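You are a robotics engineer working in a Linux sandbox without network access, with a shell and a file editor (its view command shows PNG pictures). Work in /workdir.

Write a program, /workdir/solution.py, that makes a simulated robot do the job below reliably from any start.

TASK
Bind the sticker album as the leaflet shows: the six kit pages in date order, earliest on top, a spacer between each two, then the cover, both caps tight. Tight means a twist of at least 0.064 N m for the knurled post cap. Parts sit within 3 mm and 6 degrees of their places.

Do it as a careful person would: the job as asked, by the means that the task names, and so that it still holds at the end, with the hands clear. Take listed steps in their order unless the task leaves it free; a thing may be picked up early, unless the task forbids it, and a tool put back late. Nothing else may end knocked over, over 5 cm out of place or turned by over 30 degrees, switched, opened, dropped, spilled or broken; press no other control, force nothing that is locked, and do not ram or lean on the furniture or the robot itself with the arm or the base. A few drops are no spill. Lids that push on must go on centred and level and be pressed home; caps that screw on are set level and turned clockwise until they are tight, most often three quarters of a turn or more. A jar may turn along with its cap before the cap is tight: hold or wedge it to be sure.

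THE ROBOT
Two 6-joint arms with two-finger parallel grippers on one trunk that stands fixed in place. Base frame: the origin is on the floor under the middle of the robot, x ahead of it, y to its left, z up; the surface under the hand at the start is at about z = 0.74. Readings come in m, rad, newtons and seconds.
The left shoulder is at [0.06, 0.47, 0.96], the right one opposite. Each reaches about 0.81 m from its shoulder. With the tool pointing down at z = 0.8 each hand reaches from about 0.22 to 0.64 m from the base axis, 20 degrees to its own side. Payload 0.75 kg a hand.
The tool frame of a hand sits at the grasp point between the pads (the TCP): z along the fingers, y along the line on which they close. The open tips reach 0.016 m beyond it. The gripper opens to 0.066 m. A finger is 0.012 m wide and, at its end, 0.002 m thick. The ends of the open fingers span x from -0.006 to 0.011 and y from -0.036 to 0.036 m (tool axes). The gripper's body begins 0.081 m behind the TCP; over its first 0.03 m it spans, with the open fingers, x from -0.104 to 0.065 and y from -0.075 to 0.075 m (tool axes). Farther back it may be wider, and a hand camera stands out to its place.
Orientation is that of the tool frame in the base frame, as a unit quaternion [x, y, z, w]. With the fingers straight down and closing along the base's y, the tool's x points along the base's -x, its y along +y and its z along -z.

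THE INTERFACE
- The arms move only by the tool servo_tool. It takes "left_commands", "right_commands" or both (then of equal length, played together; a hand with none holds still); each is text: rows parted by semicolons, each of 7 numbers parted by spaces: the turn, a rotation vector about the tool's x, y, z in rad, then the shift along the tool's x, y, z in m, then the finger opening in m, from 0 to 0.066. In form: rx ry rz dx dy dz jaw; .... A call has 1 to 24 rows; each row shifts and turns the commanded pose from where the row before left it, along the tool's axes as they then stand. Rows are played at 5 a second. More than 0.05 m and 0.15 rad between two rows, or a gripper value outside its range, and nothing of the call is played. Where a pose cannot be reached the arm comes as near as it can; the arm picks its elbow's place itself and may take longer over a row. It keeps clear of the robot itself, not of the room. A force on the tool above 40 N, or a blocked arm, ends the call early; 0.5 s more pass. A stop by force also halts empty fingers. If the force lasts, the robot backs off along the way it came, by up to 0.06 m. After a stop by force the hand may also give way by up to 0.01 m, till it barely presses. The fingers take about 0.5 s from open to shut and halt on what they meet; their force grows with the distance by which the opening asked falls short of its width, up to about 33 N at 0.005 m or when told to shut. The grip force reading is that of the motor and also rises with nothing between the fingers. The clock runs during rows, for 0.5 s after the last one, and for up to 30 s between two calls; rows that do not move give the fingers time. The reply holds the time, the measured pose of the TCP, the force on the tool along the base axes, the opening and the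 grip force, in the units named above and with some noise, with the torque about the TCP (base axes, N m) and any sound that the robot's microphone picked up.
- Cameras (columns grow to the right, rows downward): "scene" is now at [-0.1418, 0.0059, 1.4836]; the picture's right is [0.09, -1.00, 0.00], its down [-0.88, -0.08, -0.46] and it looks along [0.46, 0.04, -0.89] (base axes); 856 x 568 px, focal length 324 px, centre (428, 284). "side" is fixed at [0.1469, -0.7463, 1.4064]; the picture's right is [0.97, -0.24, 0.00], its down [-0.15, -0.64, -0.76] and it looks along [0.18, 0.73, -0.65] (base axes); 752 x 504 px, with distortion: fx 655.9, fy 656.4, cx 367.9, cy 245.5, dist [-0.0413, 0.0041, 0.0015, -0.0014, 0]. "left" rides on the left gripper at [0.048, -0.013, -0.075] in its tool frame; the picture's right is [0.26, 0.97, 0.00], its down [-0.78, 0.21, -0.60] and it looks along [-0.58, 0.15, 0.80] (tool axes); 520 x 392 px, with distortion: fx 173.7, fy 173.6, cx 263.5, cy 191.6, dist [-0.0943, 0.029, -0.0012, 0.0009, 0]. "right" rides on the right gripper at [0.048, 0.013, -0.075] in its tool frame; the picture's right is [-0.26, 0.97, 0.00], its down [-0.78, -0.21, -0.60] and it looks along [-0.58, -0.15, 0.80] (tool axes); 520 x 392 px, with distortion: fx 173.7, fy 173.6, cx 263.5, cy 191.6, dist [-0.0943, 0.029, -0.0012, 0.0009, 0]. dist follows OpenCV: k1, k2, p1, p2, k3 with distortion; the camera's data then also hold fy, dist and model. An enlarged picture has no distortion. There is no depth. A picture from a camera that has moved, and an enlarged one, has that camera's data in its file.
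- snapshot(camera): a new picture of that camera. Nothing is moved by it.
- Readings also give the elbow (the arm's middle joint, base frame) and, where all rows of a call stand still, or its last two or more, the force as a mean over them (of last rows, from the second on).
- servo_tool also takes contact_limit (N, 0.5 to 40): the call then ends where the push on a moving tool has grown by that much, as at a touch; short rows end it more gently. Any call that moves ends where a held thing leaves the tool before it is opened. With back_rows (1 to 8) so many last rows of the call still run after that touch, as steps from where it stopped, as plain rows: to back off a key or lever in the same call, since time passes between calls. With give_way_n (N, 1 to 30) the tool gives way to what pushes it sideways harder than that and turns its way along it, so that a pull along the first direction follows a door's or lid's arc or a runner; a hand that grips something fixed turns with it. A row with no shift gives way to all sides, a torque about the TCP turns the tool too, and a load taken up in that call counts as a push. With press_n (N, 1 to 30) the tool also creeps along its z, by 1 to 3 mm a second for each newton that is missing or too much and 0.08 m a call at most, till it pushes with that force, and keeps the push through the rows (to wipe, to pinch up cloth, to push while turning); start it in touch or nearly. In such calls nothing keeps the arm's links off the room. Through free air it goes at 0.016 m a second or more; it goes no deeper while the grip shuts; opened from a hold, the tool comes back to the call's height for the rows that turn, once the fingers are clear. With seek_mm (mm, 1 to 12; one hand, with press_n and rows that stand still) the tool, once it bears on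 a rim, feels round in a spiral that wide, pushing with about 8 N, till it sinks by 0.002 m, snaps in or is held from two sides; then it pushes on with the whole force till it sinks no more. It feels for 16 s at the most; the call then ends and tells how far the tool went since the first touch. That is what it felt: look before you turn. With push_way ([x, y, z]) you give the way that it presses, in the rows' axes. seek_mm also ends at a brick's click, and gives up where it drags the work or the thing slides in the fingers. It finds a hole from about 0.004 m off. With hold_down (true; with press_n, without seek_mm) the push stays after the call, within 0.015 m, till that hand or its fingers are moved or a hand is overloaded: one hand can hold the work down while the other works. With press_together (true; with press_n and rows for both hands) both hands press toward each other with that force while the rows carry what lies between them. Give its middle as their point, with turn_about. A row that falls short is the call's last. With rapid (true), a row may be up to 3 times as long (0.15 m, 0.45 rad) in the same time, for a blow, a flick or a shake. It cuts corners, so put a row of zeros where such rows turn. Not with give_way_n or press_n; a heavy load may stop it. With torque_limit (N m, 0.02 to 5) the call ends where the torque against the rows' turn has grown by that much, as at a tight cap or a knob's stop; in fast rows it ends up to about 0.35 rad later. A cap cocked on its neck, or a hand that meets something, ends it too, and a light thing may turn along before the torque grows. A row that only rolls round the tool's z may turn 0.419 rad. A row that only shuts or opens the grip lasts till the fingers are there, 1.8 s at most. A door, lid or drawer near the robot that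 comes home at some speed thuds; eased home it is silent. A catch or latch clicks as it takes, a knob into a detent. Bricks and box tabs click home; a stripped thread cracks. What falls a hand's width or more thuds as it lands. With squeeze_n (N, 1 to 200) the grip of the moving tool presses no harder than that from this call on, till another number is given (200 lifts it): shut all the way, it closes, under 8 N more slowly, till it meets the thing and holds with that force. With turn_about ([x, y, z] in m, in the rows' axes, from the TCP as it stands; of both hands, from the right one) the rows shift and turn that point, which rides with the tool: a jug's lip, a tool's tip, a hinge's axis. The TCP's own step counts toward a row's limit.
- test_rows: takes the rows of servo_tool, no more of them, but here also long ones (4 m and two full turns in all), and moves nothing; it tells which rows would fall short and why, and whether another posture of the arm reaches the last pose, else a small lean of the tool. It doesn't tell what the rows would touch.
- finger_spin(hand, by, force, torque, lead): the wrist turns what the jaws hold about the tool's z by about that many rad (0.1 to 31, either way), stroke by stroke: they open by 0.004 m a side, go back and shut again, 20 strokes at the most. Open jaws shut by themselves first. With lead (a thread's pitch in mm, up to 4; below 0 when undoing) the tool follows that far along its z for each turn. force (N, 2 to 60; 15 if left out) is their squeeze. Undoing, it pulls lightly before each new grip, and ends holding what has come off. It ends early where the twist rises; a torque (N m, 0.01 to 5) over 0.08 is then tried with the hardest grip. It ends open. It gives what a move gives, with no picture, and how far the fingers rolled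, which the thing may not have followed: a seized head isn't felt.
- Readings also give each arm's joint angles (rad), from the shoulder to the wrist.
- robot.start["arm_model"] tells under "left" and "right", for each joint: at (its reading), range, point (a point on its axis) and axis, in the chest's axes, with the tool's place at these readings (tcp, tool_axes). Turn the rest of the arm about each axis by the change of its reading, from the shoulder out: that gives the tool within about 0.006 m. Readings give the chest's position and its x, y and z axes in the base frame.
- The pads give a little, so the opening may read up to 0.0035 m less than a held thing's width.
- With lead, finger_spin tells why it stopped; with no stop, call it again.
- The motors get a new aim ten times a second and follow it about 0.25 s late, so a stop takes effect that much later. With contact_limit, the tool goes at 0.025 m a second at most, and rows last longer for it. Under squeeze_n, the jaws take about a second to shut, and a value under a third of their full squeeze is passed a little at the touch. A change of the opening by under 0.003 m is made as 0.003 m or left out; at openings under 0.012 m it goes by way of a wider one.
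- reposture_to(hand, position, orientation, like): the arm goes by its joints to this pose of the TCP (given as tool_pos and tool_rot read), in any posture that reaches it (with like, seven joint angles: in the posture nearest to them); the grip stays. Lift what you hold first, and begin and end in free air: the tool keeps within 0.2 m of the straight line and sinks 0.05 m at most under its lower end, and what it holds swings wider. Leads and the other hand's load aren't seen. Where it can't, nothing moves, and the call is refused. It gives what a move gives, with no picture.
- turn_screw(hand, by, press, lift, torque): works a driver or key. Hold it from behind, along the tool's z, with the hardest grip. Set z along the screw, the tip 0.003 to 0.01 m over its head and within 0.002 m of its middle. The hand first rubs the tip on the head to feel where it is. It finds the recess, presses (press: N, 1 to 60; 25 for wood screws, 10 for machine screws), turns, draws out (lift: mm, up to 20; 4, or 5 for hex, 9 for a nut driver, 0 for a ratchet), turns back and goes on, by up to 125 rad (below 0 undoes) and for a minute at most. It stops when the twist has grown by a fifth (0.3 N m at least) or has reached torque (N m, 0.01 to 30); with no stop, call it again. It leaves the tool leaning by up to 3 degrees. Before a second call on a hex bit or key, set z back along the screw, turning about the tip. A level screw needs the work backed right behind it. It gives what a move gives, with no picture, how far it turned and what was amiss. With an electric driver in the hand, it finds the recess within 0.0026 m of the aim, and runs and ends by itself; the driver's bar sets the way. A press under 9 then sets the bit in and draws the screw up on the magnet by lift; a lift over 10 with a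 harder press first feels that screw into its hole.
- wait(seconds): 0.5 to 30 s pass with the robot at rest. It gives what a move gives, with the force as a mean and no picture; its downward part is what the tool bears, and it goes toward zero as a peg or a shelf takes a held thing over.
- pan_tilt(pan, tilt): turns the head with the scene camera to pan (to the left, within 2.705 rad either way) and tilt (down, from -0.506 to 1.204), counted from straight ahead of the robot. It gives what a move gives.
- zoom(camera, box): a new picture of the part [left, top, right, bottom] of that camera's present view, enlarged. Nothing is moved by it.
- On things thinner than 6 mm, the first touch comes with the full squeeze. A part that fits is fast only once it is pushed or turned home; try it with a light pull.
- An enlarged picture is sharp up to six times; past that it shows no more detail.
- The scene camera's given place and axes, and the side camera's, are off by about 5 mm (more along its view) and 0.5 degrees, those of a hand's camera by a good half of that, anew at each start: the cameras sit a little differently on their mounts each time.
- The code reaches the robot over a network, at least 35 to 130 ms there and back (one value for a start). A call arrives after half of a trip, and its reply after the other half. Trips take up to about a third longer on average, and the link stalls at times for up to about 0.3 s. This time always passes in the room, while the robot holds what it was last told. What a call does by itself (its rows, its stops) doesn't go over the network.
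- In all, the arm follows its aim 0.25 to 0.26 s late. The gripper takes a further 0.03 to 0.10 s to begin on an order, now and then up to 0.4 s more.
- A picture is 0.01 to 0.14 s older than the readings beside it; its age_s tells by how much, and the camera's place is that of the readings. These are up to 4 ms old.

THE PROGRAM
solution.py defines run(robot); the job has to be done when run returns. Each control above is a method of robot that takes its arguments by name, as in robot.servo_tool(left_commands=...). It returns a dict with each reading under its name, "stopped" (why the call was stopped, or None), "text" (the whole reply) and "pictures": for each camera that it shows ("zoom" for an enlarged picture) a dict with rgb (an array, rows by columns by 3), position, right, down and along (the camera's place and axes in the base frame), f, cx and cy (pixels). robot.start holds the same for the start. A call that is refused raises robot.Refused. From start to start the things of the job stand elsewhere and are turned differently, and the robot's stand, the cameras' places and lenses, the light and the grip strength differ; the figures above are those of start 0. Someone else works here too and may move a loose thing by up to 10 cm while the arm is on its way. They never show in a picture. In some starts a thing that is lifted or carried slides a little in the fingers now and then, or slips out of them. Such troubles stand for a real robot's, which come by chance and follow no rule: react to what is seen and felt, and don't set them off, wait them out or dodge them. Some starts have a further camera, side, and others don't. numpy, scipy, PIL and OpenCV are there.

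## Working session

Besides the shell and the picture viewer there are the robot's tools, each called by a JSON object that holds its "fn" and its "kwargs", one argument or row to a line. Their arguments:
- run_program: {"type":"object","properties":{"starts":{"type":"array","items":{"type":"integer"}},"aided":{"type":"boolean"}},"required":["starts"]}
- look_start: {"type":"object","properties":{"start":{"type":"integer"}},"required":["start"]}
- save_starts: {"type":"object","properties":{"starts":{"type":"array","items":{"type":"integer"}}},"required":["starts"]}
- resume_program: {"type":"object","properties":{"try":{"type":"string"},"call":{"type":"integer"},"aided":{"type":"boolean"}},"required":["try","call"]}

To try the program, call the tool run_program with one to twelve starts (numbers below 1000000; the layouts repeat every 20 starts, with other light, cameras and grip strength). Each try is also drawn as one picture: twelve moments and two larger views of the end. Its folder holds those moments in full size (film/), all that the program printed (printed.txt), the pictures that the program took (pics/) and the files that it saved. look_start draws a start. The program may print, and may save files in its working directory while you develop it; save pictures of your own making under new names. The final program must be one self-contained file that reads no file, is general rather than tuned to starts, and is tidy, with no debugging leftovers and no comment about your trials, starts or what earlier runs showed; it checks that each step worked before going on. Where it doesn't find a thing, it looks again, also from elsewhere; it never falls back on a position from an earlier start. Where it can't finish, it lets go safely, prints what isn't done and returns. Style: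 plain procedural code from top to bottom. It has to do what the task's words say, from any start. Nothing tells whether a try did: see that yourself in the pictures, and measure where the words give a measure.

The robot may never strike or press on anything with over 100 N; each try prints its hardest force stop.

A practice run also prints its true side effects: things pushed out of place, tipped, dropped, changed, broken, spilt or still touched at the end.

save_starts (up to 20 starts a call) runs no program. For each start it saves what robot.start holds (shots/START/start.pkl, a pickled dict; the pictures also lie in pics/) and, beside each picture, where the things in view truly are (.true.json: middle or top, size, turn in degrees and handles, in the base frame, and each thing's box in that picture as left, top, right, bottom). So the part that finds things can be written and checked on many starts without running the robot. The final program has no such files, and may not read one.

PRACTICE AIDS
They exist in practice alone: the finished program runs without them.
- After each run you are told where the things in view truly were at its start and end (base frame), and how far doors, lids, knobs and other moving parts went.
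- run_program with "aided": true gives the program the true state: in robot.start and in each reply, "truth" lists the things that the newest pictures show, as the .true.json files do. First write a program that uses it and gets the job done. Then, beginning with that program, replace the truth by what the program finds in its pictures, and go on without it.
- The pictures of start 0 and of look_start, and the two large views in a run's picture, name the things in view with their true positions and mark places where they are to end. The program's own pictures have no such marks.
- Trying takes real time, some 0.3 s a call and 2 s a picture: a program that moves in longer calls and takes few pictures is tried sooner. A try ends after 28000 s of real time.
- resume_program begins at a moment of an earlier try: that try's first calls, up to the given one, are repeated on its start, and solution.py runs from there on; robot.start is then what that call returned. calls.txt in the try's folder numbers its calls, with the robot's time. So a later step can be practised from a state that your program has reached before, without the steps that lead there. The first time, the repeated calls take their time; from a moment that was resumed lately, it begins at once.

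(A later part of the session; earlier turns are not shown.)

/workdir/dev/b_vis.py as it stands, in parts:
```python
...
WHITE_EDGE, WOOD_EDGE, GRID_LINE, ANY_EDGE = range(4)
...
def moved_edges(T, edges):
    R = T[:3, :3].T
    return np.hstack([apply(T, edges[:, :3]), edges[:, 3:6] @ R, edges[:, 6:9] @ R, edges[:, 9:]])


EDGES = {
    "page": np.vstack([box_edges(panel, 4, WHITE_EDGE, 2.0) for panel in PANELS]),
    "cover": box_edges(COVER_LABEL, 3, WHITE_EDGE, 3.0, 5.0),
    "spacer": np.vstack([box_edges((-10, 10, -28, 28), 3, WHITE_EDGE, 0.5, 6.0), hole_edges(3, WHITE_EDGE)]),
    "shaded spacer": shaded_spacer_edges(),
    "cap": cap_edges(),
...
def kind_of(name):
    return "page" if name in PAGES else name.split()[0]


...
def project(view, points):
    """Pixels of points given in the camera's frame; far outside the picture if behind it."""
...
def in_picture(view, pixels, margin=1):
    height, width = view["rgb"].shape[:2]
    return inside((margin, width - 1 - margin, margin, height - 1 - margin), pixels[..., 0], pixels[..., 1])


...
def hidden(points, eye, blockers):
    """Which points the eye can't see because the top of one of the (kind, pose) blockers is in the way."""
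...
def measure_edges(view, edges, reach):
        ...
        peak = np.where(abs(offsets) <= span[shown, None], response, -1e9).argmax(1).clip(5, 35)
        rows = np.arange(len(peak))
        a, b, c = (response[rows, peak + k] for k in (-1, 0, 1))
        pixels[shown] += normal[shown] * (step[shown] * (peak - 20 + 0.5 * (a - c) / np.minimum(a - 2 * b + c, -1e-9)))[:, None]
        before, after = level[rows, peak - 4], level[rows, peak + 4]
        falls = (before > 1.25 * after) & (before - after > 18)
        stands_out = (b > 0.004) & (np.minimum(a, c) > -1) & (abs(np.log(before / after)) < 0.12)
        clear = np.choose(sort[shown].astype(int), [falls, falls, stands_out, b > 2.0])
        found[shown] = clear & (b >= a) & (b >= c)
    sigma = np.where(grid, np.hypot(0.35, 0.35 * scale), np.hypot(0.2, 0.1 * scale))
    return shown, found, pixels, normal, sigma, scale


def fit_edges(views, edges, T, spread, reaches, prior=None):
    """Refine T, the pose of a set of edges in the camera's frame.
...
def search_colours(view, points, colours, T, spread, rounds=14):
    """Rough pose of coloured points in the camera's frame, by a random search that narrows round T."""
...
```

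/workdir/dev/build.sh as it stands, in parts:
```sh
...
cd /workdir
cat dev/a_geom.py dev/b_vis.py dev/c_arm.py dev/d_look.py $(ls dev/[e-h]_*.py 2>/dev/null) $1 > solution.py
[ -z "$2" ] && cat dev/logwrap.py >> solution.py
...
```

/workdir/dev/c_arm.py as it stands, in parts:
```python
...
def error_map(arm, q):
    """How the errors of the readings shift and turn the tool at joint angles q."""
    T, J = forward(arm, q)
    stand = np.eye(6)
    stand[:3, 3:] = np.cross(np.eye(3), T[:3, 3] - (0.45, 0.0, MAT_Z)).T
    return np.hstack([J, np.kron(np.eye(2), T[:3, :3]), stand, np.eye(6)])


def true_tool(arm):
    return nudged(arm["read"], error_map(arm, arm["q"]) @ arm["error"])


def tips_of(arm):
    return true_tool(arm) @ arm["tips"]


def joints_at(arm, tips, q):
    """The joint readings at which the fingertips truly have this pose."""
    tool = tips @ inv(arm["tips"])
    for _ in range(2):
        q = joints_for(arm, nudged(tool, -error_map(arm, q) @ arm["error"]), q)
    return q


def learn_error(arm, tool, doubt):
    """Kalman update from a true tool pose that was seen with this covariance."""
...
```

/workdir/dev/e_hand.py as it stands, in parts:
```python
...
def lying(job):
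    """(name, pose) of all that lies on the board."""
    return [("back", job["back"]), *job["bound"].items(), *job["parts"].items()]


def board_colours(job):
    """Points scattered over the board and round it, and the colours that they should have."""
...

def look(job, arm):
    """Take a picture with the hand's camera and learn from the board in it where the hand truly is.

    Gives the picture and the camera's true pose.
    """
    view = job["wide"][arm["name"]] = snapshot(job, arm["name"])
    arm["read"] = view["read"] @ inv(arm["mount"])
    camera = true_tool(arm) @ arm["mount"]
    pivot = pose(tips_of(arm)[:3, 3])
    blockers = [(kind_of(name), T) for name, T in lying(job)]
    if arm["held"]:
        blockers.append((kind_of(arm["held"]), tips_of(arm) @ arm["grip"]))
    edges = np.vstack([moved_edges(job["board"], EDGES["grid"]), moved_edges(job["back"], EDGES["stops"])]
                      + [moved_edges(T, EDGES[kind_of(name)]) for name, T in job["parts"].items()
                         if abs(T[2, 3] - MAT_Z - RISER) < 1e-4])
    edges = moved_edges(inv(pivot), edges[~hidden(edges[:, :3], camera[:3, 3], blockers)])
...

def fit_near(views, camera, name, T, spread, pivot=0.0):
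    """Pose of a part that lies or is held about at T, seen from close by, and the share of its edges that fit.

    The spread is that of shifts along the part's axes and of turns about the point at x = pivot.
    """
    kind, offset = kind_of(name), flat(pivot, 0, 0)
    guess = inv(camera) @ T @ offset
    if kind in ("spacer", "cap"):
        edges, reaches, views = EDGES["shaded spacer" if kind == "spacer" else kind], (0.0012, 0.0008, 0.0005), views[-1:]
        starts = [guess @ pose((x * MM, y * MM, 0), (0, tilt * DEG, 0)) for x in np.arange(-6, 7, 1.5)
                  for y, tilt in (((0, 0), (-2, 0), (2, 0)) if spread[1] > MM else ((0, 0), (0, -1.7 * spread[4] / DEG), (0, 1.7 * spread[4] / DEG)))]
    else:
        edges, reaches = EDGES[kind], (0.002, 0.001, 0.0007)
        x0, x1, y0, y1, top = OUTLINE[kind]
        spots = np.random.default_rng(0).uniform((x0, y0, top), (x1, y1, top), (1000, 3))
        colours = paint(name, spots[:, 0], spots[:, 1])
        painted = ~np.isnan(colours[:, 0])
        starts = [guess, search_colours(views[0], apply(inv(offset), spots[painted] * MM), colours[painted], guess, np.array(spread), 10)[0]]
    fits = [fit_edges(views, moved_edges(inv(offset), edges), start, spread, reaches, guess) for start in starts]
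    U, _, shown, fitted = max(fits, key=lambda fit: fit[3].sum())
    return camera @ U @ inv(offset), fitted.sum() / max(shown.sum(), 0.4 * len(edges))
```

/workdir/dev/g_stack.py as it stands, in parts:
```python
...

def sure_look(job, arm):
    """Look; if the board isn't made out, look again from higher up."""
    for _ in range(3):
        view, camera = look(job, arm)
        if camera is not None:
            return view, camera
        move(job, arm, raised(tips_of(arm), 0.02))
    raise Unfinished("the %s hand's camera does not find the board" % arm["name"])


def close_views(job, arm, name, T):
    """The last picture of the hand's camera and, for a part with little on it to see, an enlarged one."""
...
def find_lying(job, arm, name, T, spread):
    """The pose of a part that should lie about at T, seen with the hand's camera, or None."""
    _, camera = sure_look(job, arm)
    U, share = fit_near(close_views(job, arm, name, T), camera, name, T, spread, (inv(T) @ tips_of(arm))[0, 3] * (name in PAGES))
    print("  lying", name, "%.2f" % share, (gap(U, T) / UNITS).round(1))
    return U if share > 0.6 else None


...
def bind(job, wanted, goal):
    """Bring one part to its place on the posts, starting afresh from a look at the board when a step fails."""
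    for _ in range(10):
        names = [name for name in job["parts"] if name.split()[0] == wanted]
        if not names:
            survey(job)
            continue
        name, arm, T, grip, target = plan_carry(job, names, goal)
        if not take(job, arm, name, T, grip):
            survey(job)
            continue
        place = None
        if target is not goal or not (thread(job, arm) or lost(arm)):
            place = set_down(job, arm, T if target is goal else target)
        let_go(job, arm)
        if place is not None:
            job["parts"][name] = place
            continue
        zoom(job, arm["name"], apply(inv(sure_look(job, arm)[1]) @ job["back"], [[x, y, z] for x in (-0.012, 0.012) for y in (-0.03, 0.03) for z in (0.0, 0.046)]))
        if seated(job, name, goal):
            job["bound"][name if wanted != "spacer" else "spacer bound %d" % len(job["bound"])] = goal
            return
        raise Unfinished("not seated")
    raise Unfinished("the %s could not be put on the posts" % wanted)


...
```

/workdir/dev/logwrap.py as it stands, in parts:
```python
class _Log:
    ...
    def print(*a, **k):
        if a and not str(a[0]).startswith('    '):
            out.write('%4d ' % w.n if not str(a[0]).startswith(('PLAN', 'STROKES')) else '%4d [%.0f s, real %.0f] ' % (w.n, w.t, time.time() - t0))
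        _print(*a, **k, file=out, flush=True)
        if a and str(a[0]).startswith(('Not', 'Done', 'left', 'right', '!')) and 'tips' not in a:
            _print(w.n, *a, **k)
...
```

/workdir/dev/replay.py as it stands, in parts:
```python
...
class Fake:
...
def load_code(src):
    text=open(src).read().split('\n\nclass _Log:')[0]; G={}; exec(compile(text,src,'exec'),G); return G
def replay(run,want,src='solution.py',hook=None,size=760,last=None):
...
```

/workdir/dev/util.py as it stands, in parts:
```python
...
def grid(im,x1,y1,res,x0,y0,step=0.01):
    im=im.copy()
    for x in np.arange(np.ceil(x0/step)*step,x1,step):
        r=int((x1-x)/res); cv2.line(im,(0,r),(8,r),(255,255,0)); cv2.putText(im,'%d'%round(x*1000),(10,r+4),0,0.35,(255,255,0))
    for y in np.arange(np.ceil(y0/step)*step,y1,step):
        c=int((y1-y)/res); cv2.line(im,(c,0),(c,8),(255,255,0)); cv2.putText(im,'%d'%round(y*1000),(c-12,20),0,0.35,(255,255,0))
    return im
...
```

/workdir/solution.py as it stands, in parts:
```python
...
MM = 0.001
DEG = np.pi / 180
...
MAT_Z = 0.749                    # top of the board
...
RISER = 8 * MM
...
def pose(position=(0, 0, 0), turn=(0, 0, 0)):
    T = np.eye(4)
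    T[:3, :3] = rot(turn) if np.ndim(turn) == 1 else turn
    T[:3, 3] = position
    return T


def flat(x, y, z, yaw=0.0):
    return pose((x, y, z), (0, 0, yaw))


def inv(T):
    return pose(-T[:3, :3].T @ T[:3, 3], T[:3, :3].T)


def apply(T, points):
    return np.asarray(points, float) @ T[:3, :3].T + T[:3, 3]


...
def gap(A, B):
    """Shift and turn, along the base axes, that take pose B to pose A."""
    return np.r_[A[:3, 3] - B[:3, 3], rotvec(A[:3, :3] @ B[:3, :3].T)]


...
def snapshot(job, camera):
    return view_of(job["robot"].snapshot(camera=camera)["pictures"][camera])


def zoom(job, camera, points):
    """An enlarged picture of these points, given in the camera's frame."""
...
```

```bash
cd /workdir; grep -E 'look' runs/018_start8/debug.txt | head -12 | cut -c1-170; python3 - <<'E'
import sys; sys.path.insert(0,'dev'); import replay
F=replay.Fake('018_start8'); print({k:v.split('/')[-1] for k,v in F.files.items() if k<48})
E
```

```text
  15   look right True [(458, 220), (37, 26), (297, 191)] moved [-8.8  5.7  1.8 -1.   0.9  3.7] sd [0.05 0.07 0.04 0.01 0.03 0.01]
  17   look right False [(221, 76), (30, 11), (206, 121)] moved [ 0.4 -0.7 -0.3 -0.2 -0.2 -0.3] sd [0.06 0.07 0.05 0.02 0.04 0.03]
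  20   look right False [(207, 82), (30, 13), (203, 116)] moved [ 0.3  0.   0.2 -0.  -0.  -0. ] sd [0.06 0.07 0.04 0.02 0.04 0.03]
  25   look right False [(218, 80), (30, 9), (200, 117)] moved [-0.   0.1 -0.1  0.  -0.2  0. ] sd [0.06 0.07 0.05 0.02 0.04 0.03]
  28   look right False [(151, 113), (20, 6), (52, 8)] moved [ 2.6 -1.5  1.9 -0.  -0.4 -0.4] sd [0.13 0.13 0.14 0.03 0.1  0.01]
  31   look right False [(134, 87), (20, 5), (51, 10)] moved [-0.3  0.5 -0.5  0.3 -0.2  0.1] sd [0.1  0.14 0.13 0.05 0.1  0.02]
  39   look right False [(126, 81), (20, 5), (44, 8)] moved [-0.   0.3 -0.1  0.2 -0.5  0. ] sd [0.09 0.2  0.13 0.05 0.12 0.02]
  42   look right False [(133, 90), (20, 5), (51, 7)] moved [-0.2  0.3  0.2  0.1 -0.1 -0. ] sd [0.09 0.15 0.13 0.05 0.1  0.02]
  45   look right False [(127, 80), (20, 5), (44, 7)] moved [-0.1  0.6 -0.2  0.1 -0.2  0. ] sd [0.09 0.2  0.13 0.05 0.12 0.02]
  48   look right False [(124, 77), (20, 5), (44, 9)] moved [ 0.   0.  -0.2  0.1 -0.2  0. ] sd [0.09 0.19 0.13 0.05 0.11 0.02]
  55   look right False [(125, 80), (20, 5), (44, 7)] moved [-0.1  0.2  0.2 -0.  -0.2 -0. ] sd [0.09 0.2  0.13 0.06 0.12 0.02]
  58   look right False [(125, 81), (20, 5), (44, 8)] moved [ 0.2  0.2 -0.4  0.   0.1  0. ] sd [0.09 0.19 0.12 0.05 0.11 0.02]
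{4: '004_zoom.png', 8: '009_zoom.png', 10: '011_scene.png', 11: '012_zoom.png', 12: '013_zoom.png', 15: '017_right.png', 17: '020_right.png', 18: '021_zoom.png', 20: '023_right.png', 21: '024_zoom.png', 25: '029_right.png', 26: '030_zoom.png', 28: '032_right.png', 29: '033_zoom.png', 31: '036_right.png', 32: '037_zoom.png', 39: '046_right.png', 40: '047_zoom.png', 42: '049_right.png', 43: '050_zoom.png', 45: '052_right.png', 46: '053_zoom.png'}
```

```bash
cd /workdir; python3 dev/replay.py 018_start8 29,32,49,50 > /dev/null
```

```text
(no output)
```

View /workdir/tmp/a.png

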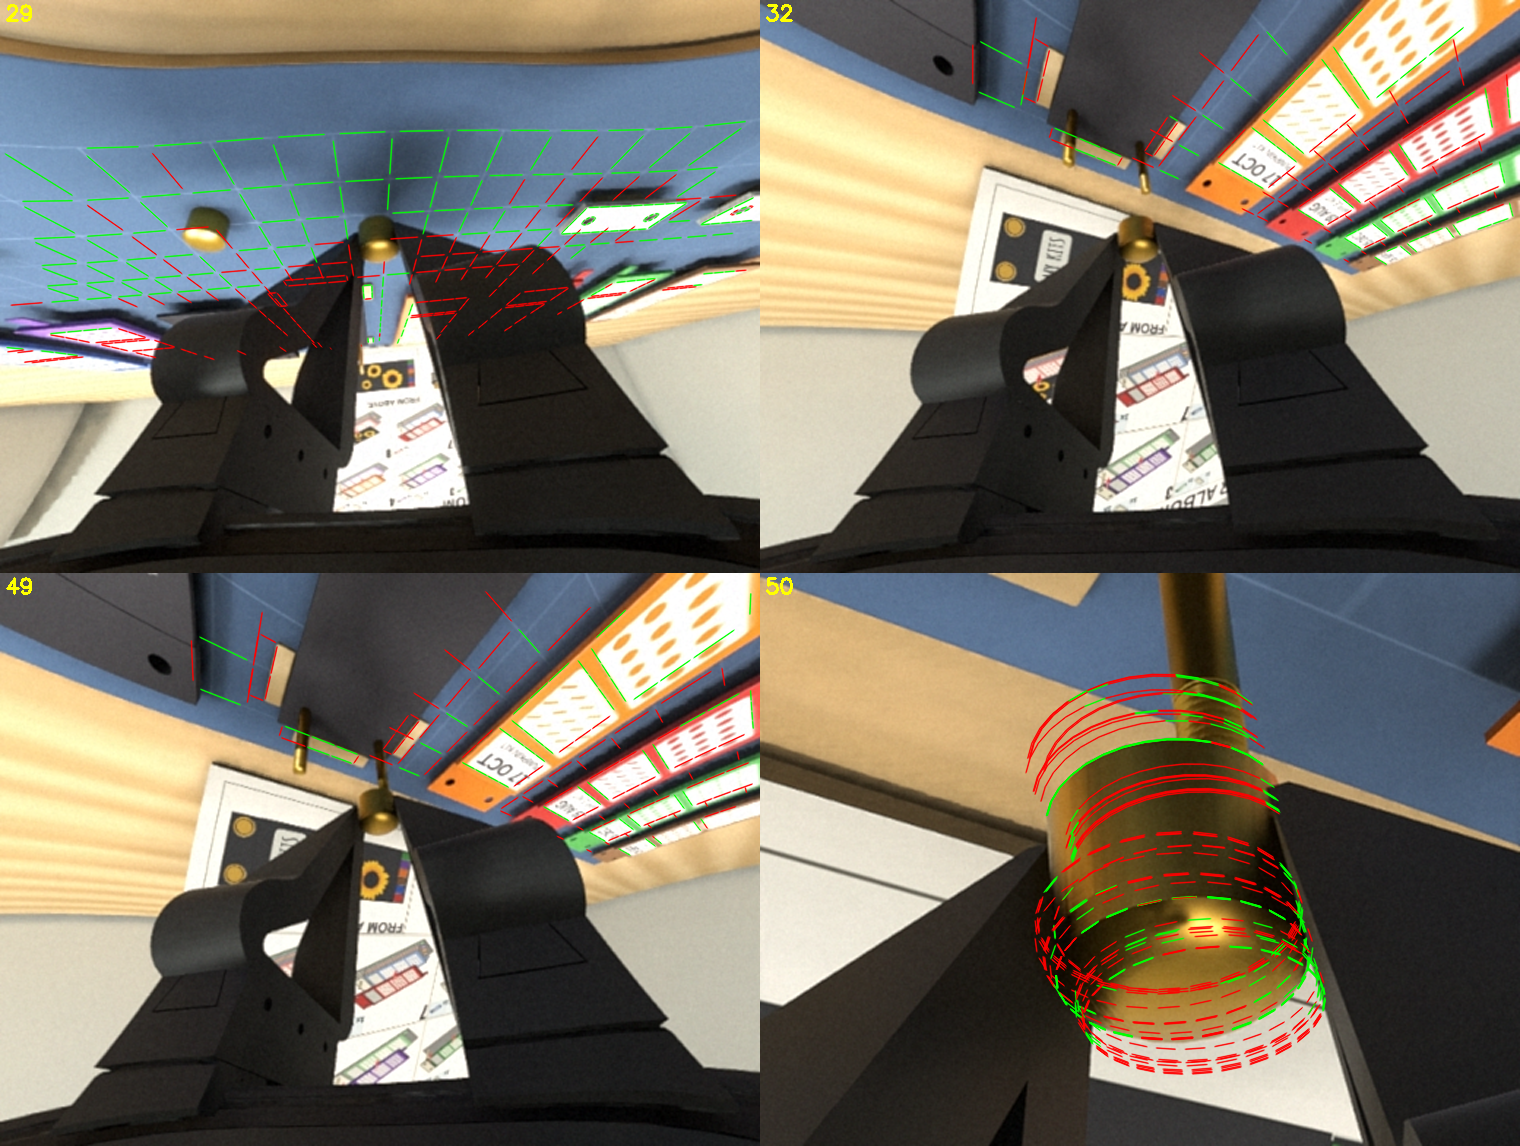

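```bash
cd /workdir; python3 - <<'E'
def sub(path, a, b):
    s=open(path).read(); assert s.count(a)==1, (path,a,s.count(a)); open(path,'w').write(s.replace(a,b))
sub('dev/b_vis.py','''        found[shown] = clear & (b >= a) & (b >= c)
''','''        found[shown] = clear & (b >= a) & (b >= c)
        shown[shown] = found[shown] | np.where(grid[shown], matlike[:, 14:27].all(1), (level.max(1) > 45) | (sort[shown] == ANY_EDGE))
''')
s=open('dev/e_hand.py').read()
i=s.index('def look(job, arm)'); j=s.index('def fit_near')
s=s[:i]+'''def colour_guess(job, view, camera, pivot, blockers):
    """The pivot's rough pose in the camera's frame, from the colours of all that lies on the board."""
    points, colours = board_colours(job)
    near = np.random.default_rng(1).random(len(points)) < (0.15 / np.linalg.norm(points - camera[:3, 3], axis=1)) ** 2
    use = near & in_picture(view, project(view, apply(inv(camera), points)), -20) & ~hidden(points, camera[:3, 3], blockers)
    return search_colours(view, apply(inv(pivot), points[use][:1500]), colours[use][:1500], inv(camera) @ pivot,
                          np.array([0.007] * 3 + [3 * DEG] * 3))[0]


def look(job, arm):
    """Take a picture with the hand's camera and learn from the board in it where the hand truly is.

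    Gives whether the board was made out, by edges that run both ways.
    """
    view = job["wide"][arm["name"]] = snapshot(job, arm["name"])
    arm["read"] = view["read"] @ inv(arm["mount"])
    camera = camera_of(arm)
    pivot = pose(tips_of(arm)[:3, 3])
    blockers = [(kind_of(name), T) for name, T in lying(job)]
    if arm["held"]:
        blockers.append((kind_of(arm["held"]), tips_of(arm) @ arm["grip"]))
    edges = np.vstack([moved_edges(job["board"], EDGES["grid"]), moved_edges(job["back"], EDGES["stops"])]
                      + [moved_edges(T, EDGES[kind_of(name)]) for name, T in job["parts"].items()
                         if abs(T[2, 3] - MAT_Z - RISER) < 1e-4])
    edges = moved_edges(inv(pivot), edges[~hidden(edges[:, :3], camera[:3, 3], blockers)])
    edges = edges[in_picture(view, project(view, apply(inv(camera) @ pivot, edges[:, :3])), -40)]
    across = abs(edges[:, 6]) > abs(edges[:, 7])
    A = error_map(arm, arm["q"])[:3]
    unsure = np.sqrt(np.trace(A @ arm["doubt"] @ A.T)) > 0.002
    expected = inv(camera) @ pivot
    guess = expected if arm["known"] else colour_guess(job, view, camera, pivot, blockers)
    best, best_share = None, 0
    for number, (x, y) in enumerate(sorted([(x, y) for x in (0, -0.006, 0.006) for y in (0, -0.006, 0.006)], key=np.linalg.norm)):
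        T, doubt, shown, fitted = fit_edges([view], edges, guess @ flat(x, y, 0), [0.005] * 3 + [2 * DEG] * 3, (0.004, 0.002, 0.0012), guess)
        share = min((fitted & way).sum() / ((shown & way).sum() + 6) for way in (across, ~across))
        if share > best_share:
            best, best_share = (pivot @ inv(T) @ inv(arm["mount"]), doubt), share
            note = (number, [(int((shown & way).sum()), int((fitted & way).sum())) for way in (across, ~across)])
        if best_share > (0.6 if unsure else 0.45):
            break
    if best:
        print("  look", arm["name"], "%.2f" % best_share, unsure, number, note, "moved", (gap(best[0] @ arm["tips"], tips_of(arm)) / ([MM] * 3 + [DEG] * 3)).round(1),
              "sd", (np.sqrt(np.diag(best[1])) / ([MM] * 3 + [DEG] * 3)).round(2))
    if best_share > 0.3:
        learn_error(arm, best[0], 4 * best[1] + np.diag([0.1 * MM] * 3 + [0.03 * DEG] * 3) ** 2)
    return best_share > 0.3


'''+s[j:]
open('dev/e_hand.py','w').write(s)
sub('dev/c_arm.py','''def joints_at(''','''def camera_of(arm):
    return true_tool(arm) @ arm["mount"]


def joints_at(''')
s=open('dev/g_stack.py').read()
s=s.replace('''        view, camera = look(job, arm)
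        if camera is not None:
            return view, camera
''','''        if look(job, arm):
            return
''')
s=s.replace('''    _, camera = sure_look(job, arm)
    U, share = fit_near(close_views(job, arm, name, T), camera, name''','''    sure_look(job, arm)
    U, share = fit_near(close_views(job, arm, name, T), camera_of(arm), name''')
s=s.replace('true_tool(arm) @ arm["mount"]','camera_of(arm)')
s=s.replace('''        zoom(job, arm["name"], apply(inv(sure_look(job, arm)[1]) @ job["back"], [[x, y, z] for x in (-0.012, 0.012) for y in (-0.03, 0.03) for z in (0.0, 0.046)]))
''','')
open('dev/g_stack.py','w').write(s)
sub('dev/h_caps.py','''    _, camera = sure_look(job, arm)
''','''    look(job, arm)
    camera = camera_of(arm)
''')
E
dev/build.sh dev/exp10.py
cat > dev/relook.py <<'E'
"""relook.py RUN: replay a run with its own code; at each look, also try the current look() on a copy of the state and carry its error model along."""
import sys,copy,time,io,contextlib; sys.path.insert(0,'/workdir/dev'); import replay, numpy as np
run=sys.argv[1]; last=int(sys.argv[2]) if len(sys.argv)>2 else 10**9
OLD=replay.load_code(f'runs/{run}/solution.py'); NEW=replay.load_code('solution.py'); F=replay.Fake(run)
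OLD['print']=lambda *a,**k:None
keep={}; old=OLD['look']
def look(job,arm):
    a=copy.deepcopy(arm); out=old(job,arm); view=job['wide'][arm['name']]
    if arm['name'] in keep: a.update(keep[arm['name']])
    NEW['snapshot']=lambda j,c:view; n=F.L[F.i-1][0]
    if n>last: raise replay.End()
    NEW['print']=lambda *x,**k: print(n,*x,end=' ')
    t=time.time(); ok=NEW['look'](job,a); keep[arm['name']]={k:a[k] for k in ('error','doubt','last_look','known')}
    print('|',ok,'new-old',(NEW['gap'](NEW['tips_of'](a),NEW['tips_of'](arm))[:3]*1000).round(1),'%.1fs'%(time.time()-t))
    return out
OLD['look']=look
try: OLD['run'](F)
except (replay.End,OLD['Unfinished']): pass
E
python3 dev/relook.py 018_start8 60 | sed 's/ sd \[[^]]*\]//' & python3 dev/relook.py 018_start18 70 | sed 's/ sd \[[^]]*\]//' > tmp/o.txt; wait; echo; cat tmp/o.txt
```

```text
1435 solution.py
15   look right 0.57 True 8 (0, [(401, 234), (298, 195)]) moved [-8.8  5.7  1.8 -1.   0.9  3.7] | True new-old [-0. -0. -0.] 2.5s
17   look right 0.56 False 0 (0, [(175, 109), (170, 98)]) moved [ 0.4 -0.7 -0.3 -0.2 -0.2 -0.3] | True new-old [ 0. -0. -0.] 0.1s
20   look right 0.59 False 0 (0, [(157, 115), (159, 97)]) moved [ 0.3  0.   0.2 -0.  -0.  -0. ] | True new-old [ 0.  0. -0.] 0.1s
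25   look right 0.54 False 0 (0, [(170, 113), (165, 93)]) moved [-0.   0.1 -0.1  0.  -0.2  0. ] | True new-old [ 0.  0. -0.] 0.1s
28   look right 0.71 True 2 (2, [(114, 111), (73, 56)]) moved [ 2.  -7.4  1.8  0.3 -0.9 -0.4] | True new-old [-0.6 -6.  -0.1] 0.2s
31   look right 0.75 False 0 (0, [(105, 97), (73, 59)]) moved [-0.1  0.2  0.  -0.1  0.1  0. ] | True new-old [-0.4 -5.9  0.2] 0.1s
39   look right 0.68 False 0 (0, [(98, 93), (68, 50)]) moved [ 0.3 -0.2 -0.2  0.1 -0.1  0. ] | True new-old [-0.2 -6.1  0.2] 0.1s
42   look right 0.63 False 0 (0, [(104, 101), (72, 49)]) moved [-0.2  0.2  0.1  0.   0.1  0. ] | True new-old [-0.2 -6.1  0.1] 0.1s
45   look right 0.71 False 0 (0, [(98, 92), (69, 53)]) moved [-0.1  0.2 -0.  -0.  -0.1  0. ] | True new-old [-0.2 -6.1  0.2] 0.1s
48   look right 0.75 False 0 (0, [(97, 89), (65, 53)]) moved [-0.1 -0.5  0.2 -0.  -0.1 -0. ] | True new-old [-0.2 -6.3  0.3] 0.1s
55   look right 0.63 False 0 (0, [(98, 93), (67, 46)]) moved [0.1 0.1 0.  0.  0.1 0. ] | True new-old [-0.2 -6.3  0.2] 0.1s
58   look right 0.73 False 0 (0, [(97, 88), (65, 52)]) moved [-0.   0.1 -0.2 -0.  -0.  -0. ] | True new-old [-0.2 -6.3  0.3] 0.1s

15   look left 0.56 True 8 (4, [(301, 171), (221, 160)]) moved [15.2 16.5  2.2 -0.3  1.   2. ] | True new-old [-0.  0.  0.] 2.2s
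17   look left 0.46 False 4 (4, [(101, 62), (143, 69)]) moved [ 0.2 -0.5  0.2 -0.1 -0.3 -0. ] | True new-old [-0.3  0.   0.1] 0.3s
22   look left 0.46 False 0 (0, [(92, 70), (128, 62)]) moved [ 0.4 -0.3 -0.1  0.1  0.5  0.2] | True new-old [-0.  0.  0.] 0.1s
25   look left 0.67 True 0 (0, [(81, 76), (49, 37)]) moved [-1.9 -1.8 -2.1 -0.2  0.7 -0.5] | True new-old [-0. -0. -0.] 0.1s
28   look left 0.69 False 0 (0, [(77, 71), (43, 34)]) moved [ 0.2 -0.5  0.2 -0.1  0.1  0. ] | True new-old [-0. -0. -0.] 0.0s
35   look left 0.67 False 0 (0, [(74, 63), (43, 33)]) moved [ 0.  -0.1 -0.2 -0.  -0.3 -0.1] | True new-old [ 0. -0. -0.] 0.0s
39   look left 0.65 False 0 (0, [(82, 67), (46, 34)]) moved [-0.1 -0.3  0.1 -0.1 -0.1 -0. ] | True new-old [ 0. -0.  0.] 0.0s
46   look left 0.63 False 0 (0, [(77, 64), (48, 34)]) moved [ 0.4 -0.1  0.3  0.   0.  -0. ] | True new-old [-0. -0.  0.] 0.1s
49   look left 0.65 False 0 (0, [(81, 69), (46, 34)]) moved [ 0.1 -0.  -0.1 -0.   0.1 -0. ] | True new-old [-0. -0.  0.] 0.0s
52   look left 0.65 False 0 (0, [(79, 68), (45, 33)]) moved [-0.1  0.2 -0.2  0.   0.1  0. ] | True new-old [-0. -0. -0.] 0.0s
62   look left 0.69 False 0 (0, [(77, 63), (46, 36)]) moved [-0.2 -0.4  0.  -0.1 -0.1  0. ] | True new-old [-0. -0. -0.] 0.0s
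65   look left 0.68 False 0 (0, [(77, 60), (44, 34)]) moved [0.4 0.3 0.2 0.1 0.1 0. ] | True new-old [ 0. -0. -0.] 0.0s
68   look left 0.73 False 0 (0, [(73, 66), (42, 35)]) moved [-0.3 -0.3  0.1 -0.  -0.  -0. ] | True new-old [-0. -0. -0.] 0.0s
```

```bash
cd /workdir; ls; ls dev; wc -l dev/*.py; cat dev/a_geom.py; cat dev/c_arm.py
```

```text
__pycache__
dev
pics
runs
shots
solution.py
start0
tmp
a_geom.py
an1.py
an10.py
an11.py
an12.py
an13.py
an14.py
an2.py
an3.py
an4.py
an5.py
an6.py
an7.py
an8.py
an9.py
b_vis.py
build.sh
c_arm.py
cap_plan_test.py
d_look.py
e_hand.py
exp1.py
exp10.py
exp2.py
exp3.py
exp4.py
exp5.py
exp6.py
exp7.py
exp8.py
exp9.py
f_plan.py
fit0.py
g_stack.py
h_caps.py
kin.py
logwrap.py
main.py
o1.py
o2.py
pic.py
plan_test.py
relook.py
replay.py
state.py
util.py
    96 dev/a_geom.py
    16 dev/an1.py
    16 dev/an10.py
    18 dev/an11.py
     9 dev/an12.py
    20 dev/an13.py
    27 dev/an14.py
    58 dev/an2.py
    27 dev/an3.py
    41 dev/an4.py
    26 dev/an5.py
    12 dev/an6.py
    22 dev/an7.py
    31 dev/an8.py
    14 dev/an9.py
   250 dev/b_vis.py
   204 dev/c_arm.py
    15 dev/cap_plan_test.py
   223 dev/d_look.py
   118 dev/e_hand.py
    33 dev/exp1.py
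    69 dev/exp10.py
    30 dev/exp2.py
    27 dev/exp3.py
    16 dev/exp4.py
    88 dev/exp5.py
    38 dev/exp6.py
    37 dev/exp7.py
    48 dev/exp8.py
    50 dev/exp9.py
    99 dev/f_plan.py
    56 dev/fit0.py
   259 dev/g_stack.py
    74 dev/h_caps.py
    25 dev/kin.py
    43 dev/logwrap.py
    15 dev/main.py
    15 dev/o1.py
    35 dev/o2.py
     5 dev/pic.py
    22 dev/plan_test.py
    18 dev/relook.py
    55 dev/replay.py
    20 dev/state.py
    41 dev/util.py
  2461 total
"""Bind the sticker album: pages and spacers onto the posts, then the cover, then both caps.

Poses are 4 x 4 matrices in the base frame, lengths are in metres. The frame of a flat part
lies on its underside, midway between its two holes, with x toward the hinge end.
"""
import cv2
import numpy as np
from scipy.ndimage import gaussian_filter1d
from scipy.optimize import linear_sum_assignment
from scipy.spatial.transform import Rotation

MM = 0.001
DEG = np.pi / 180

# The kit: each page's date (month, day), colour and the place of its index tab.
PAGES = {
    "red": ((8, 29), (190, 55, 52), 23.3 * MM),
    "blue": ((9, 5), (50, 92, 185), 14.0 * MM),
    "brown": ((9, 26), (115, 75, 45), 4.6 * MM),
    "orange": ((10, 17), (230, 128, 42), -4.6 * MM),
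    "purple": ((10, 24), (122, 72, 165), -14.0 * MM),
    "green": ((12, 5), (72, 150, 70), -23.3 * MM),
}
WHITE, BLACK, MAT, WOOD, YELLOW = (230, 226, 220), (60, 58, 60), (68, 86, 114), (195, 165, 115), (235, 190, 50)
PANELS = [(-41.0, -16.8, -23.9, 23.9), (-76.2, -46.7, -22.2, 22.2),
          (-110.15, -80.7, -22.2, 22.2), (-144.25, -114.9, -22.2, 22.2)]
COVER_LABEL = (-50.1, -23.85, -23.05, 23.05)
FLOWERS = [(-70.5, 14.5, 9.0, 4.0), (-87.5, -12.5, 13.0, 6.5), (-122.5, 8.0, 19.5, 9.5)]
STOPS = [(-161, -137, 29.5, 35.9), (-161, -137, -35.9, -29.5), (-21, 3, 29.5, 35.9), (-21, 3, -35.9, -29.5),
         (-177.3, -169.6, -20, 20), (11.4, 18.4, -20, 20)]
MAT_Z = 0.749                    # top of the board
MAT_HALF = (0.160, 0.360)
JIG_ON_MAT = (0.129, -0.044)     # where the stops put the middle between the posts
HOLE_Y = 19 * MM
POST_TOP = 40 * MM               # above the board
RISER = 8 * MM
CAP_RADIUS, CAP_HEIGHT = 8 * MM, 13.5 * MM


# ---------------------------------------------------------------- poses

def rot(vector):
    return Rotation.from_rotvec(vector).as_matrix()


def rotvec(matrix):
    return Rotation.from_matrix(matrix[:3, :3]).as_rotvec()


def pose(position=(0, 0, 0), turn=(0, 0, 0)):
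    T = np.eye(4)
    T[:3, :3] = rot(turn) if np.ndim(turn) == 1 else turn
    T[:3, 3] = position
    return T


def flat(x, y, z, yaw=0.0):
    return pose((x, y, z), (0, 0, yaw))


def inv(T):
    return pose(-T[:3, :3].T @ T[:3, 3], T[:3, :3].T)


def apply(T, points):
    return np.asarray(points, float) @ T[:3, :3].T + T[:3, 3]


def yaw_of(T):
    return np.arctan2(T[1, 0], T[0, 0])


def tilt_of(T):
    return np.arccos(np.clip(T[2, 2], -1, 1))


def gap(A, B):
    """Shift and turn, along the base axes, that take pose B to pose A."""
    return np.r_[A[:3, 3] - B[:3, 3], rotvec(A[:3, :3] @ B[:3, :3].T)]


def nudged(T, step):
    return pose(T[:3, 3] + step[:3], rot(step[3:]) @ T[:3, :3])


def wrap(angle):
    return (angle + np.pi) % (2 * np.pi) - np.pi


class Unfinished(Exception):
    """The job can't be carried on."""


class Setback(Exception):
    """A step went wrong and has to be tried again."""


# ---------------------------------------------------------------- the arms
# An arm is steered by its "tips" frame: the tool's axes, at the middle between the fingertips.

JOINTS = [0, 1, 3, 4, 5, 6]
OPEN = 0.066
DOWN = np.diag([-1.0, 1.0, -1.0])
DEAD_BAND = np.array([2.5, 19.0, 8.0, 4.5, 4.5, 4.5]) * 1e-3      # half of each joint's friction lag, rad
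SAG = np.array([0.0, 19.0, 8.0, 0.0, 0.0, 0.0]) * 1e-3            # the joint's mean offset from its aim
WRIST_REACH = 0.597
LOCAL_ERROR = np.array([0.5 * MM] * 3 + [0.12 * DEG] * 3)


def make_arm(start, name):
    model = start["arm_model"][name]
    chest = np.array(start["chest position"])
    axes = np.array(model["axis"])[JOINTS]
    arm = {"name": name, "at": np.array(model["at"])[JOINTS], "range": np.array(model["range"])[JOINTS],
           "axes": axes / np.linalg.norm(axes, axis=1)[:, None], "points": np.array(model["point"])[JOINTS] + chest,
           "home": pose(chest + model["tcp"], Rotation.from_matrix(np.transpose(model["tool_axes"])).as_matrix()),
           "way": np.zeros(6), "lag": np.array([SAG + DEAD_BAND, SAG - DEAD_BAND]), "synced": False, "jaw": OPEN, "held": None, "tips": pose((0.003, 0, 0.016)),
           "known": False, "parked": False}
    note_readings(arm, start)
    arm["aim"] = arm["read"]
    arm["mount"] = inv(arm["read"]) @ view_of(start["pictures"][name])["read"]
    # Errors of the readings: joint offsets, camera mount, stand, and a rest that changes from place to place.
    arm["error"] = np.zeros(24)
    arm["doubt"] = np.diag(np.r_[[0.01] * 3, 0.03, 0.02, 0.08, [0.003] * 3, [0.008] * 3,
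                                 [0.012] * 3, [0.008] * 3, LOCAL_ERROR] ** 2)
    arm["last_look"] = arm["read"]
    return arm


def forward(arm, q):
    """Tool pose and Jacobian at joint angles q."""
    T, axes, points = np.eye(4), [], []
    for axis, point, turn in zip(arm["axes"], arm["points"], rot(arm["axes"] * (q - arm["at"])[:, None])):
        axes.append(T[:3, :3] @ axis)
        points.append(apply(T, point))
        T = T @ pose(point - turn @ point, turn)
    T = T @ arm["home"]
    return T, np.vstack([np.cross(axes, T[:3, 3] - np.array(points)).T, np.transpose(axes)])


def joints_for(arm, T, q):
    for _ in range(30):
        now, J = forward(arm, q)
        miss = gap(T, now)
        if abs(miss).max() < 2e-6:
            break
        step = np.linalg.solve(J.T @ J + 1e-7 * np.eye(6), J.T @ miss)
        q = q + step * min(1.0, 0.3 / abs(step).max())
        q[2] = max(q[2], 0.1)
    return q


def note_readings(arm, reply):
    name = arm["name"]
    arm["read"] = pose(reply[name + "_tool_pos"], Rotation.from_quat(reply[name + "_tool_rot"]).as_matrix())
    arm["q"] = joints_for(arm, arm["read"], np.array(reply[name + "_joint angles"])[JOINTS])
    arm["width"] = reply[name + "_gripper_width"]
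    arm["force"] = np.array(reply[name + "_contact_force"])
    arm["torque"] = np.array(reply[name + "_torque"])


def error_map(arm, q):
    """How the errors of the readings shift and turn the tool at joint angles q."""
    T, J = forward(arm, q)
    stand = np.eye(6)
    stand[:3, 3:] = np.cross(np.eye(3), T[:3, 3] - (0.45, 0.0, MAT_Z)).T
    return np.hstack([J, np.kron(np.eye(2), T[:3, :3]), stand, np.eye(6)])


def true_tool(arm):
    return nudged(arm["read"], error_map(arm, arm["q"]) @ arm["error"])


def tips_of(arm):
    return true_tool(arm) @ arm["tips"]


def camera_of(arm):
    return true_tool(arm) @ arm["mount"]


def joints_at(arm, tips, q):
    """The joint readings at which the fingertips truly have this pose."""
    tool = tips @ inv(arm["tips"])
    for _ in range(2):
        q = joints_for(arm, nudged(tool, -error_map(arm, q) @ arm["error"]), q)
    return q


def learn_error(arm, tool, doubt):
    """Kalman update from a true tool pose that was seen with this covariance."""
    keep = np.ones(24)
    keep[18:] = np.exp(-np.linalg.norm(gap(arm["read"], arm["last_look"]) * [1, 1, 1, 0.2, 0.2, 0.2]) / 0.1 - 0.1)
    x = arm["error"] * keep
    P = arm["doubt"] * np.outer(keep, keep) + np.diag((1 - keep ** 2) * np.r_[np.zeros(18), LOCAL_ERROR] ** 2)
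    A = error_map(arm, arm["q"])
    gain = P @ A.T @ np.linalg.inv(A @ P @ A.T + doubt)
    arm["error"] = x + gain @ (gap(tool, arm["read"]) - A @ x)
    arm["doubt"] = P - gain @ A @ P
    arm["last_look"], arm["known"] = arm["read"], True


def send(job, arm, aims, **options):
    """Play commanded tool poses as rows. Gives the reason if the robot stopped early."""
    for first in range(0, len(aims), 24):
        rows = []
        for aim in aims[first:first + 24]:
            step = inv(arm["aim"]) @ aim
            rows.append(" ".join("%.7f" % v for v in [*rotvec(step), *step[:3, 3], arm["jaw"]]))
            arm["aim"] = aim
        reply = job["robot"].servo_tool(**{arm["name"] + "_commands": "; ".join(rows)}, **options)
        for each in job["arms"]:
            note_readings(each, reply)
        arm["parked"] = False
        if reply["stopped"]:
            print(arm["name"], "arm stopped:", reply["stopped"])
            arm["aim"], arm["way"], arm["synced"] = arm["read"], np.zeros(6), False
            return reply["stopped"]
    return None


def follow(job, arm, path, pushes=None, grip_first=False, **options):
    """Move through joint angles; each joint's aim leads by its friction lag, the tool's by the pushes."""
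    if any(q[2] < 0.25 or (q < arm["range"][:, 0]).any() or (q > arm["range"][:, 1] + 0.02).any() for q in path):
        raise Setback("the %s arm does not reach there" % arm["name"])
    aims, before, last = [arm["aim"]] * grip_first, arm["q"], arm["aim"]
    for number, q in enumerate(path):
        arm["way"] = np.clip(arm["way"] + (q - before) / 0.003, -1, 1)
        aim = forward(arm, q - (arm["lag"] * (1 + np.outer([-1, 1], arm["way"])) / 2).sum(0))[0]
        if pushes is not None:
            aim[:3, 3] += pushes[number]
        whole = gap(aim, last)
        count = int(max(np.linalg.norm(whole[:3]) / 0.048, np.linalg.norm(whole[3:]) / 0.145)) + 1
        aims += [nudged(last, whole * (k + 1) / count) for k in range(count)]
        before, last = q, aim
    return send(job, arm, aims, **options)


def line(arm, waypoints, step):
    """Joint angles along straight lines from where the fingertips are through these poses."""
    path, here, q = [], tips_of(arm), arm["q"]
    for there in waypoints:
        whole = gap(there, here)
        count = int(max(np.linalg.norm(whole[:3]) / step, np.linalg.norm(whole[3:]) / 0.11)) + 1
        for k in range(count):
            q = joints_at(arm, nudged(here, whole * (k + 1) / count), q)
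            path.append(q)
        here = there
    return path


def move(job, arm, *waypoints, step=0.03, **options):
    return follow(job, arm, line(arm, waypoints, step), **options)


def raised(T, height):
    return nudged(T, np.array([0, 0, height, 0, 0, 0]))


def at_height(T, z):
    return raised(T, z - T[2, 3])


def settle(job, arm, tips, via=(), step=0.03, trust=0.8):
    """Come down to a pose with every joint sliding, which ends far more exactly than a small step does."""
    path = line(arm, via, step)
    q = joints_at(arm, tips, path[-1] if path else arm["q"])
    sinking = q - joints_at(arm, raised(tips, 0.010), q)
    way = np.where(abs(sinking) > 0.002, np.sign(sinking), [1, 1, -1, 1, -1, 1])
    back = sinking + way * [0.010, 0.012, 0.014, 0.020, 0.020, 0.020]
    stop = follow(job, arm, path + [q - back * share for share in (1, 1, 0.66, 0.33, 0)])
    if not stop:
        arm["lag"] = arm["lag"] + trust * np.clip(arm["q"] - q, -0.03, 0.03)
    return stop


def set_jaw(job, arm, opening, **options):
    arm["jaw"] = opening
    return send(job, arm, [arm["aim"]] * 2, **options)


def leaning(yaw, pitch):
    """Tool axes with the fingers closing across the heading yaw and the wrist leaning back from it."""
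    return rot([0, 0, yaw]) @ rot([0, -pitch, 0]) @ DOWN


def park(job, arm):
    if not arm["parked"]:
        here = tips_of(arm)
        side = np.sign(arm["points"][0, 1])
        move(job, arm, at_height(here, max(here[2, 3], MAT_Z + 0.11)), pose((0.27, 0.5 * side, 0.97), DOWN), step=0.04)
        if not arm["synced"]:
            reply = job["robot"].reposture_to(hand=arm["name"], position=arm["read"][:3, 3].tolist(),
                                              orientation=Rotation.from_matrix(arm["read"][:3, :3]).as_quat().tolist(),
                                              like=np.insert(arm["q"], 2, 0).tolist())
            arm["aim"], arm["way"], arm["synced"] = arm["read"], np.zeros(6), True
            arm["lag"] = np.array([SAG + DEAD_BAND, SAG - DEAD_BAND])
            note_readings(arm, reply)
        arm["parked"] = True
```

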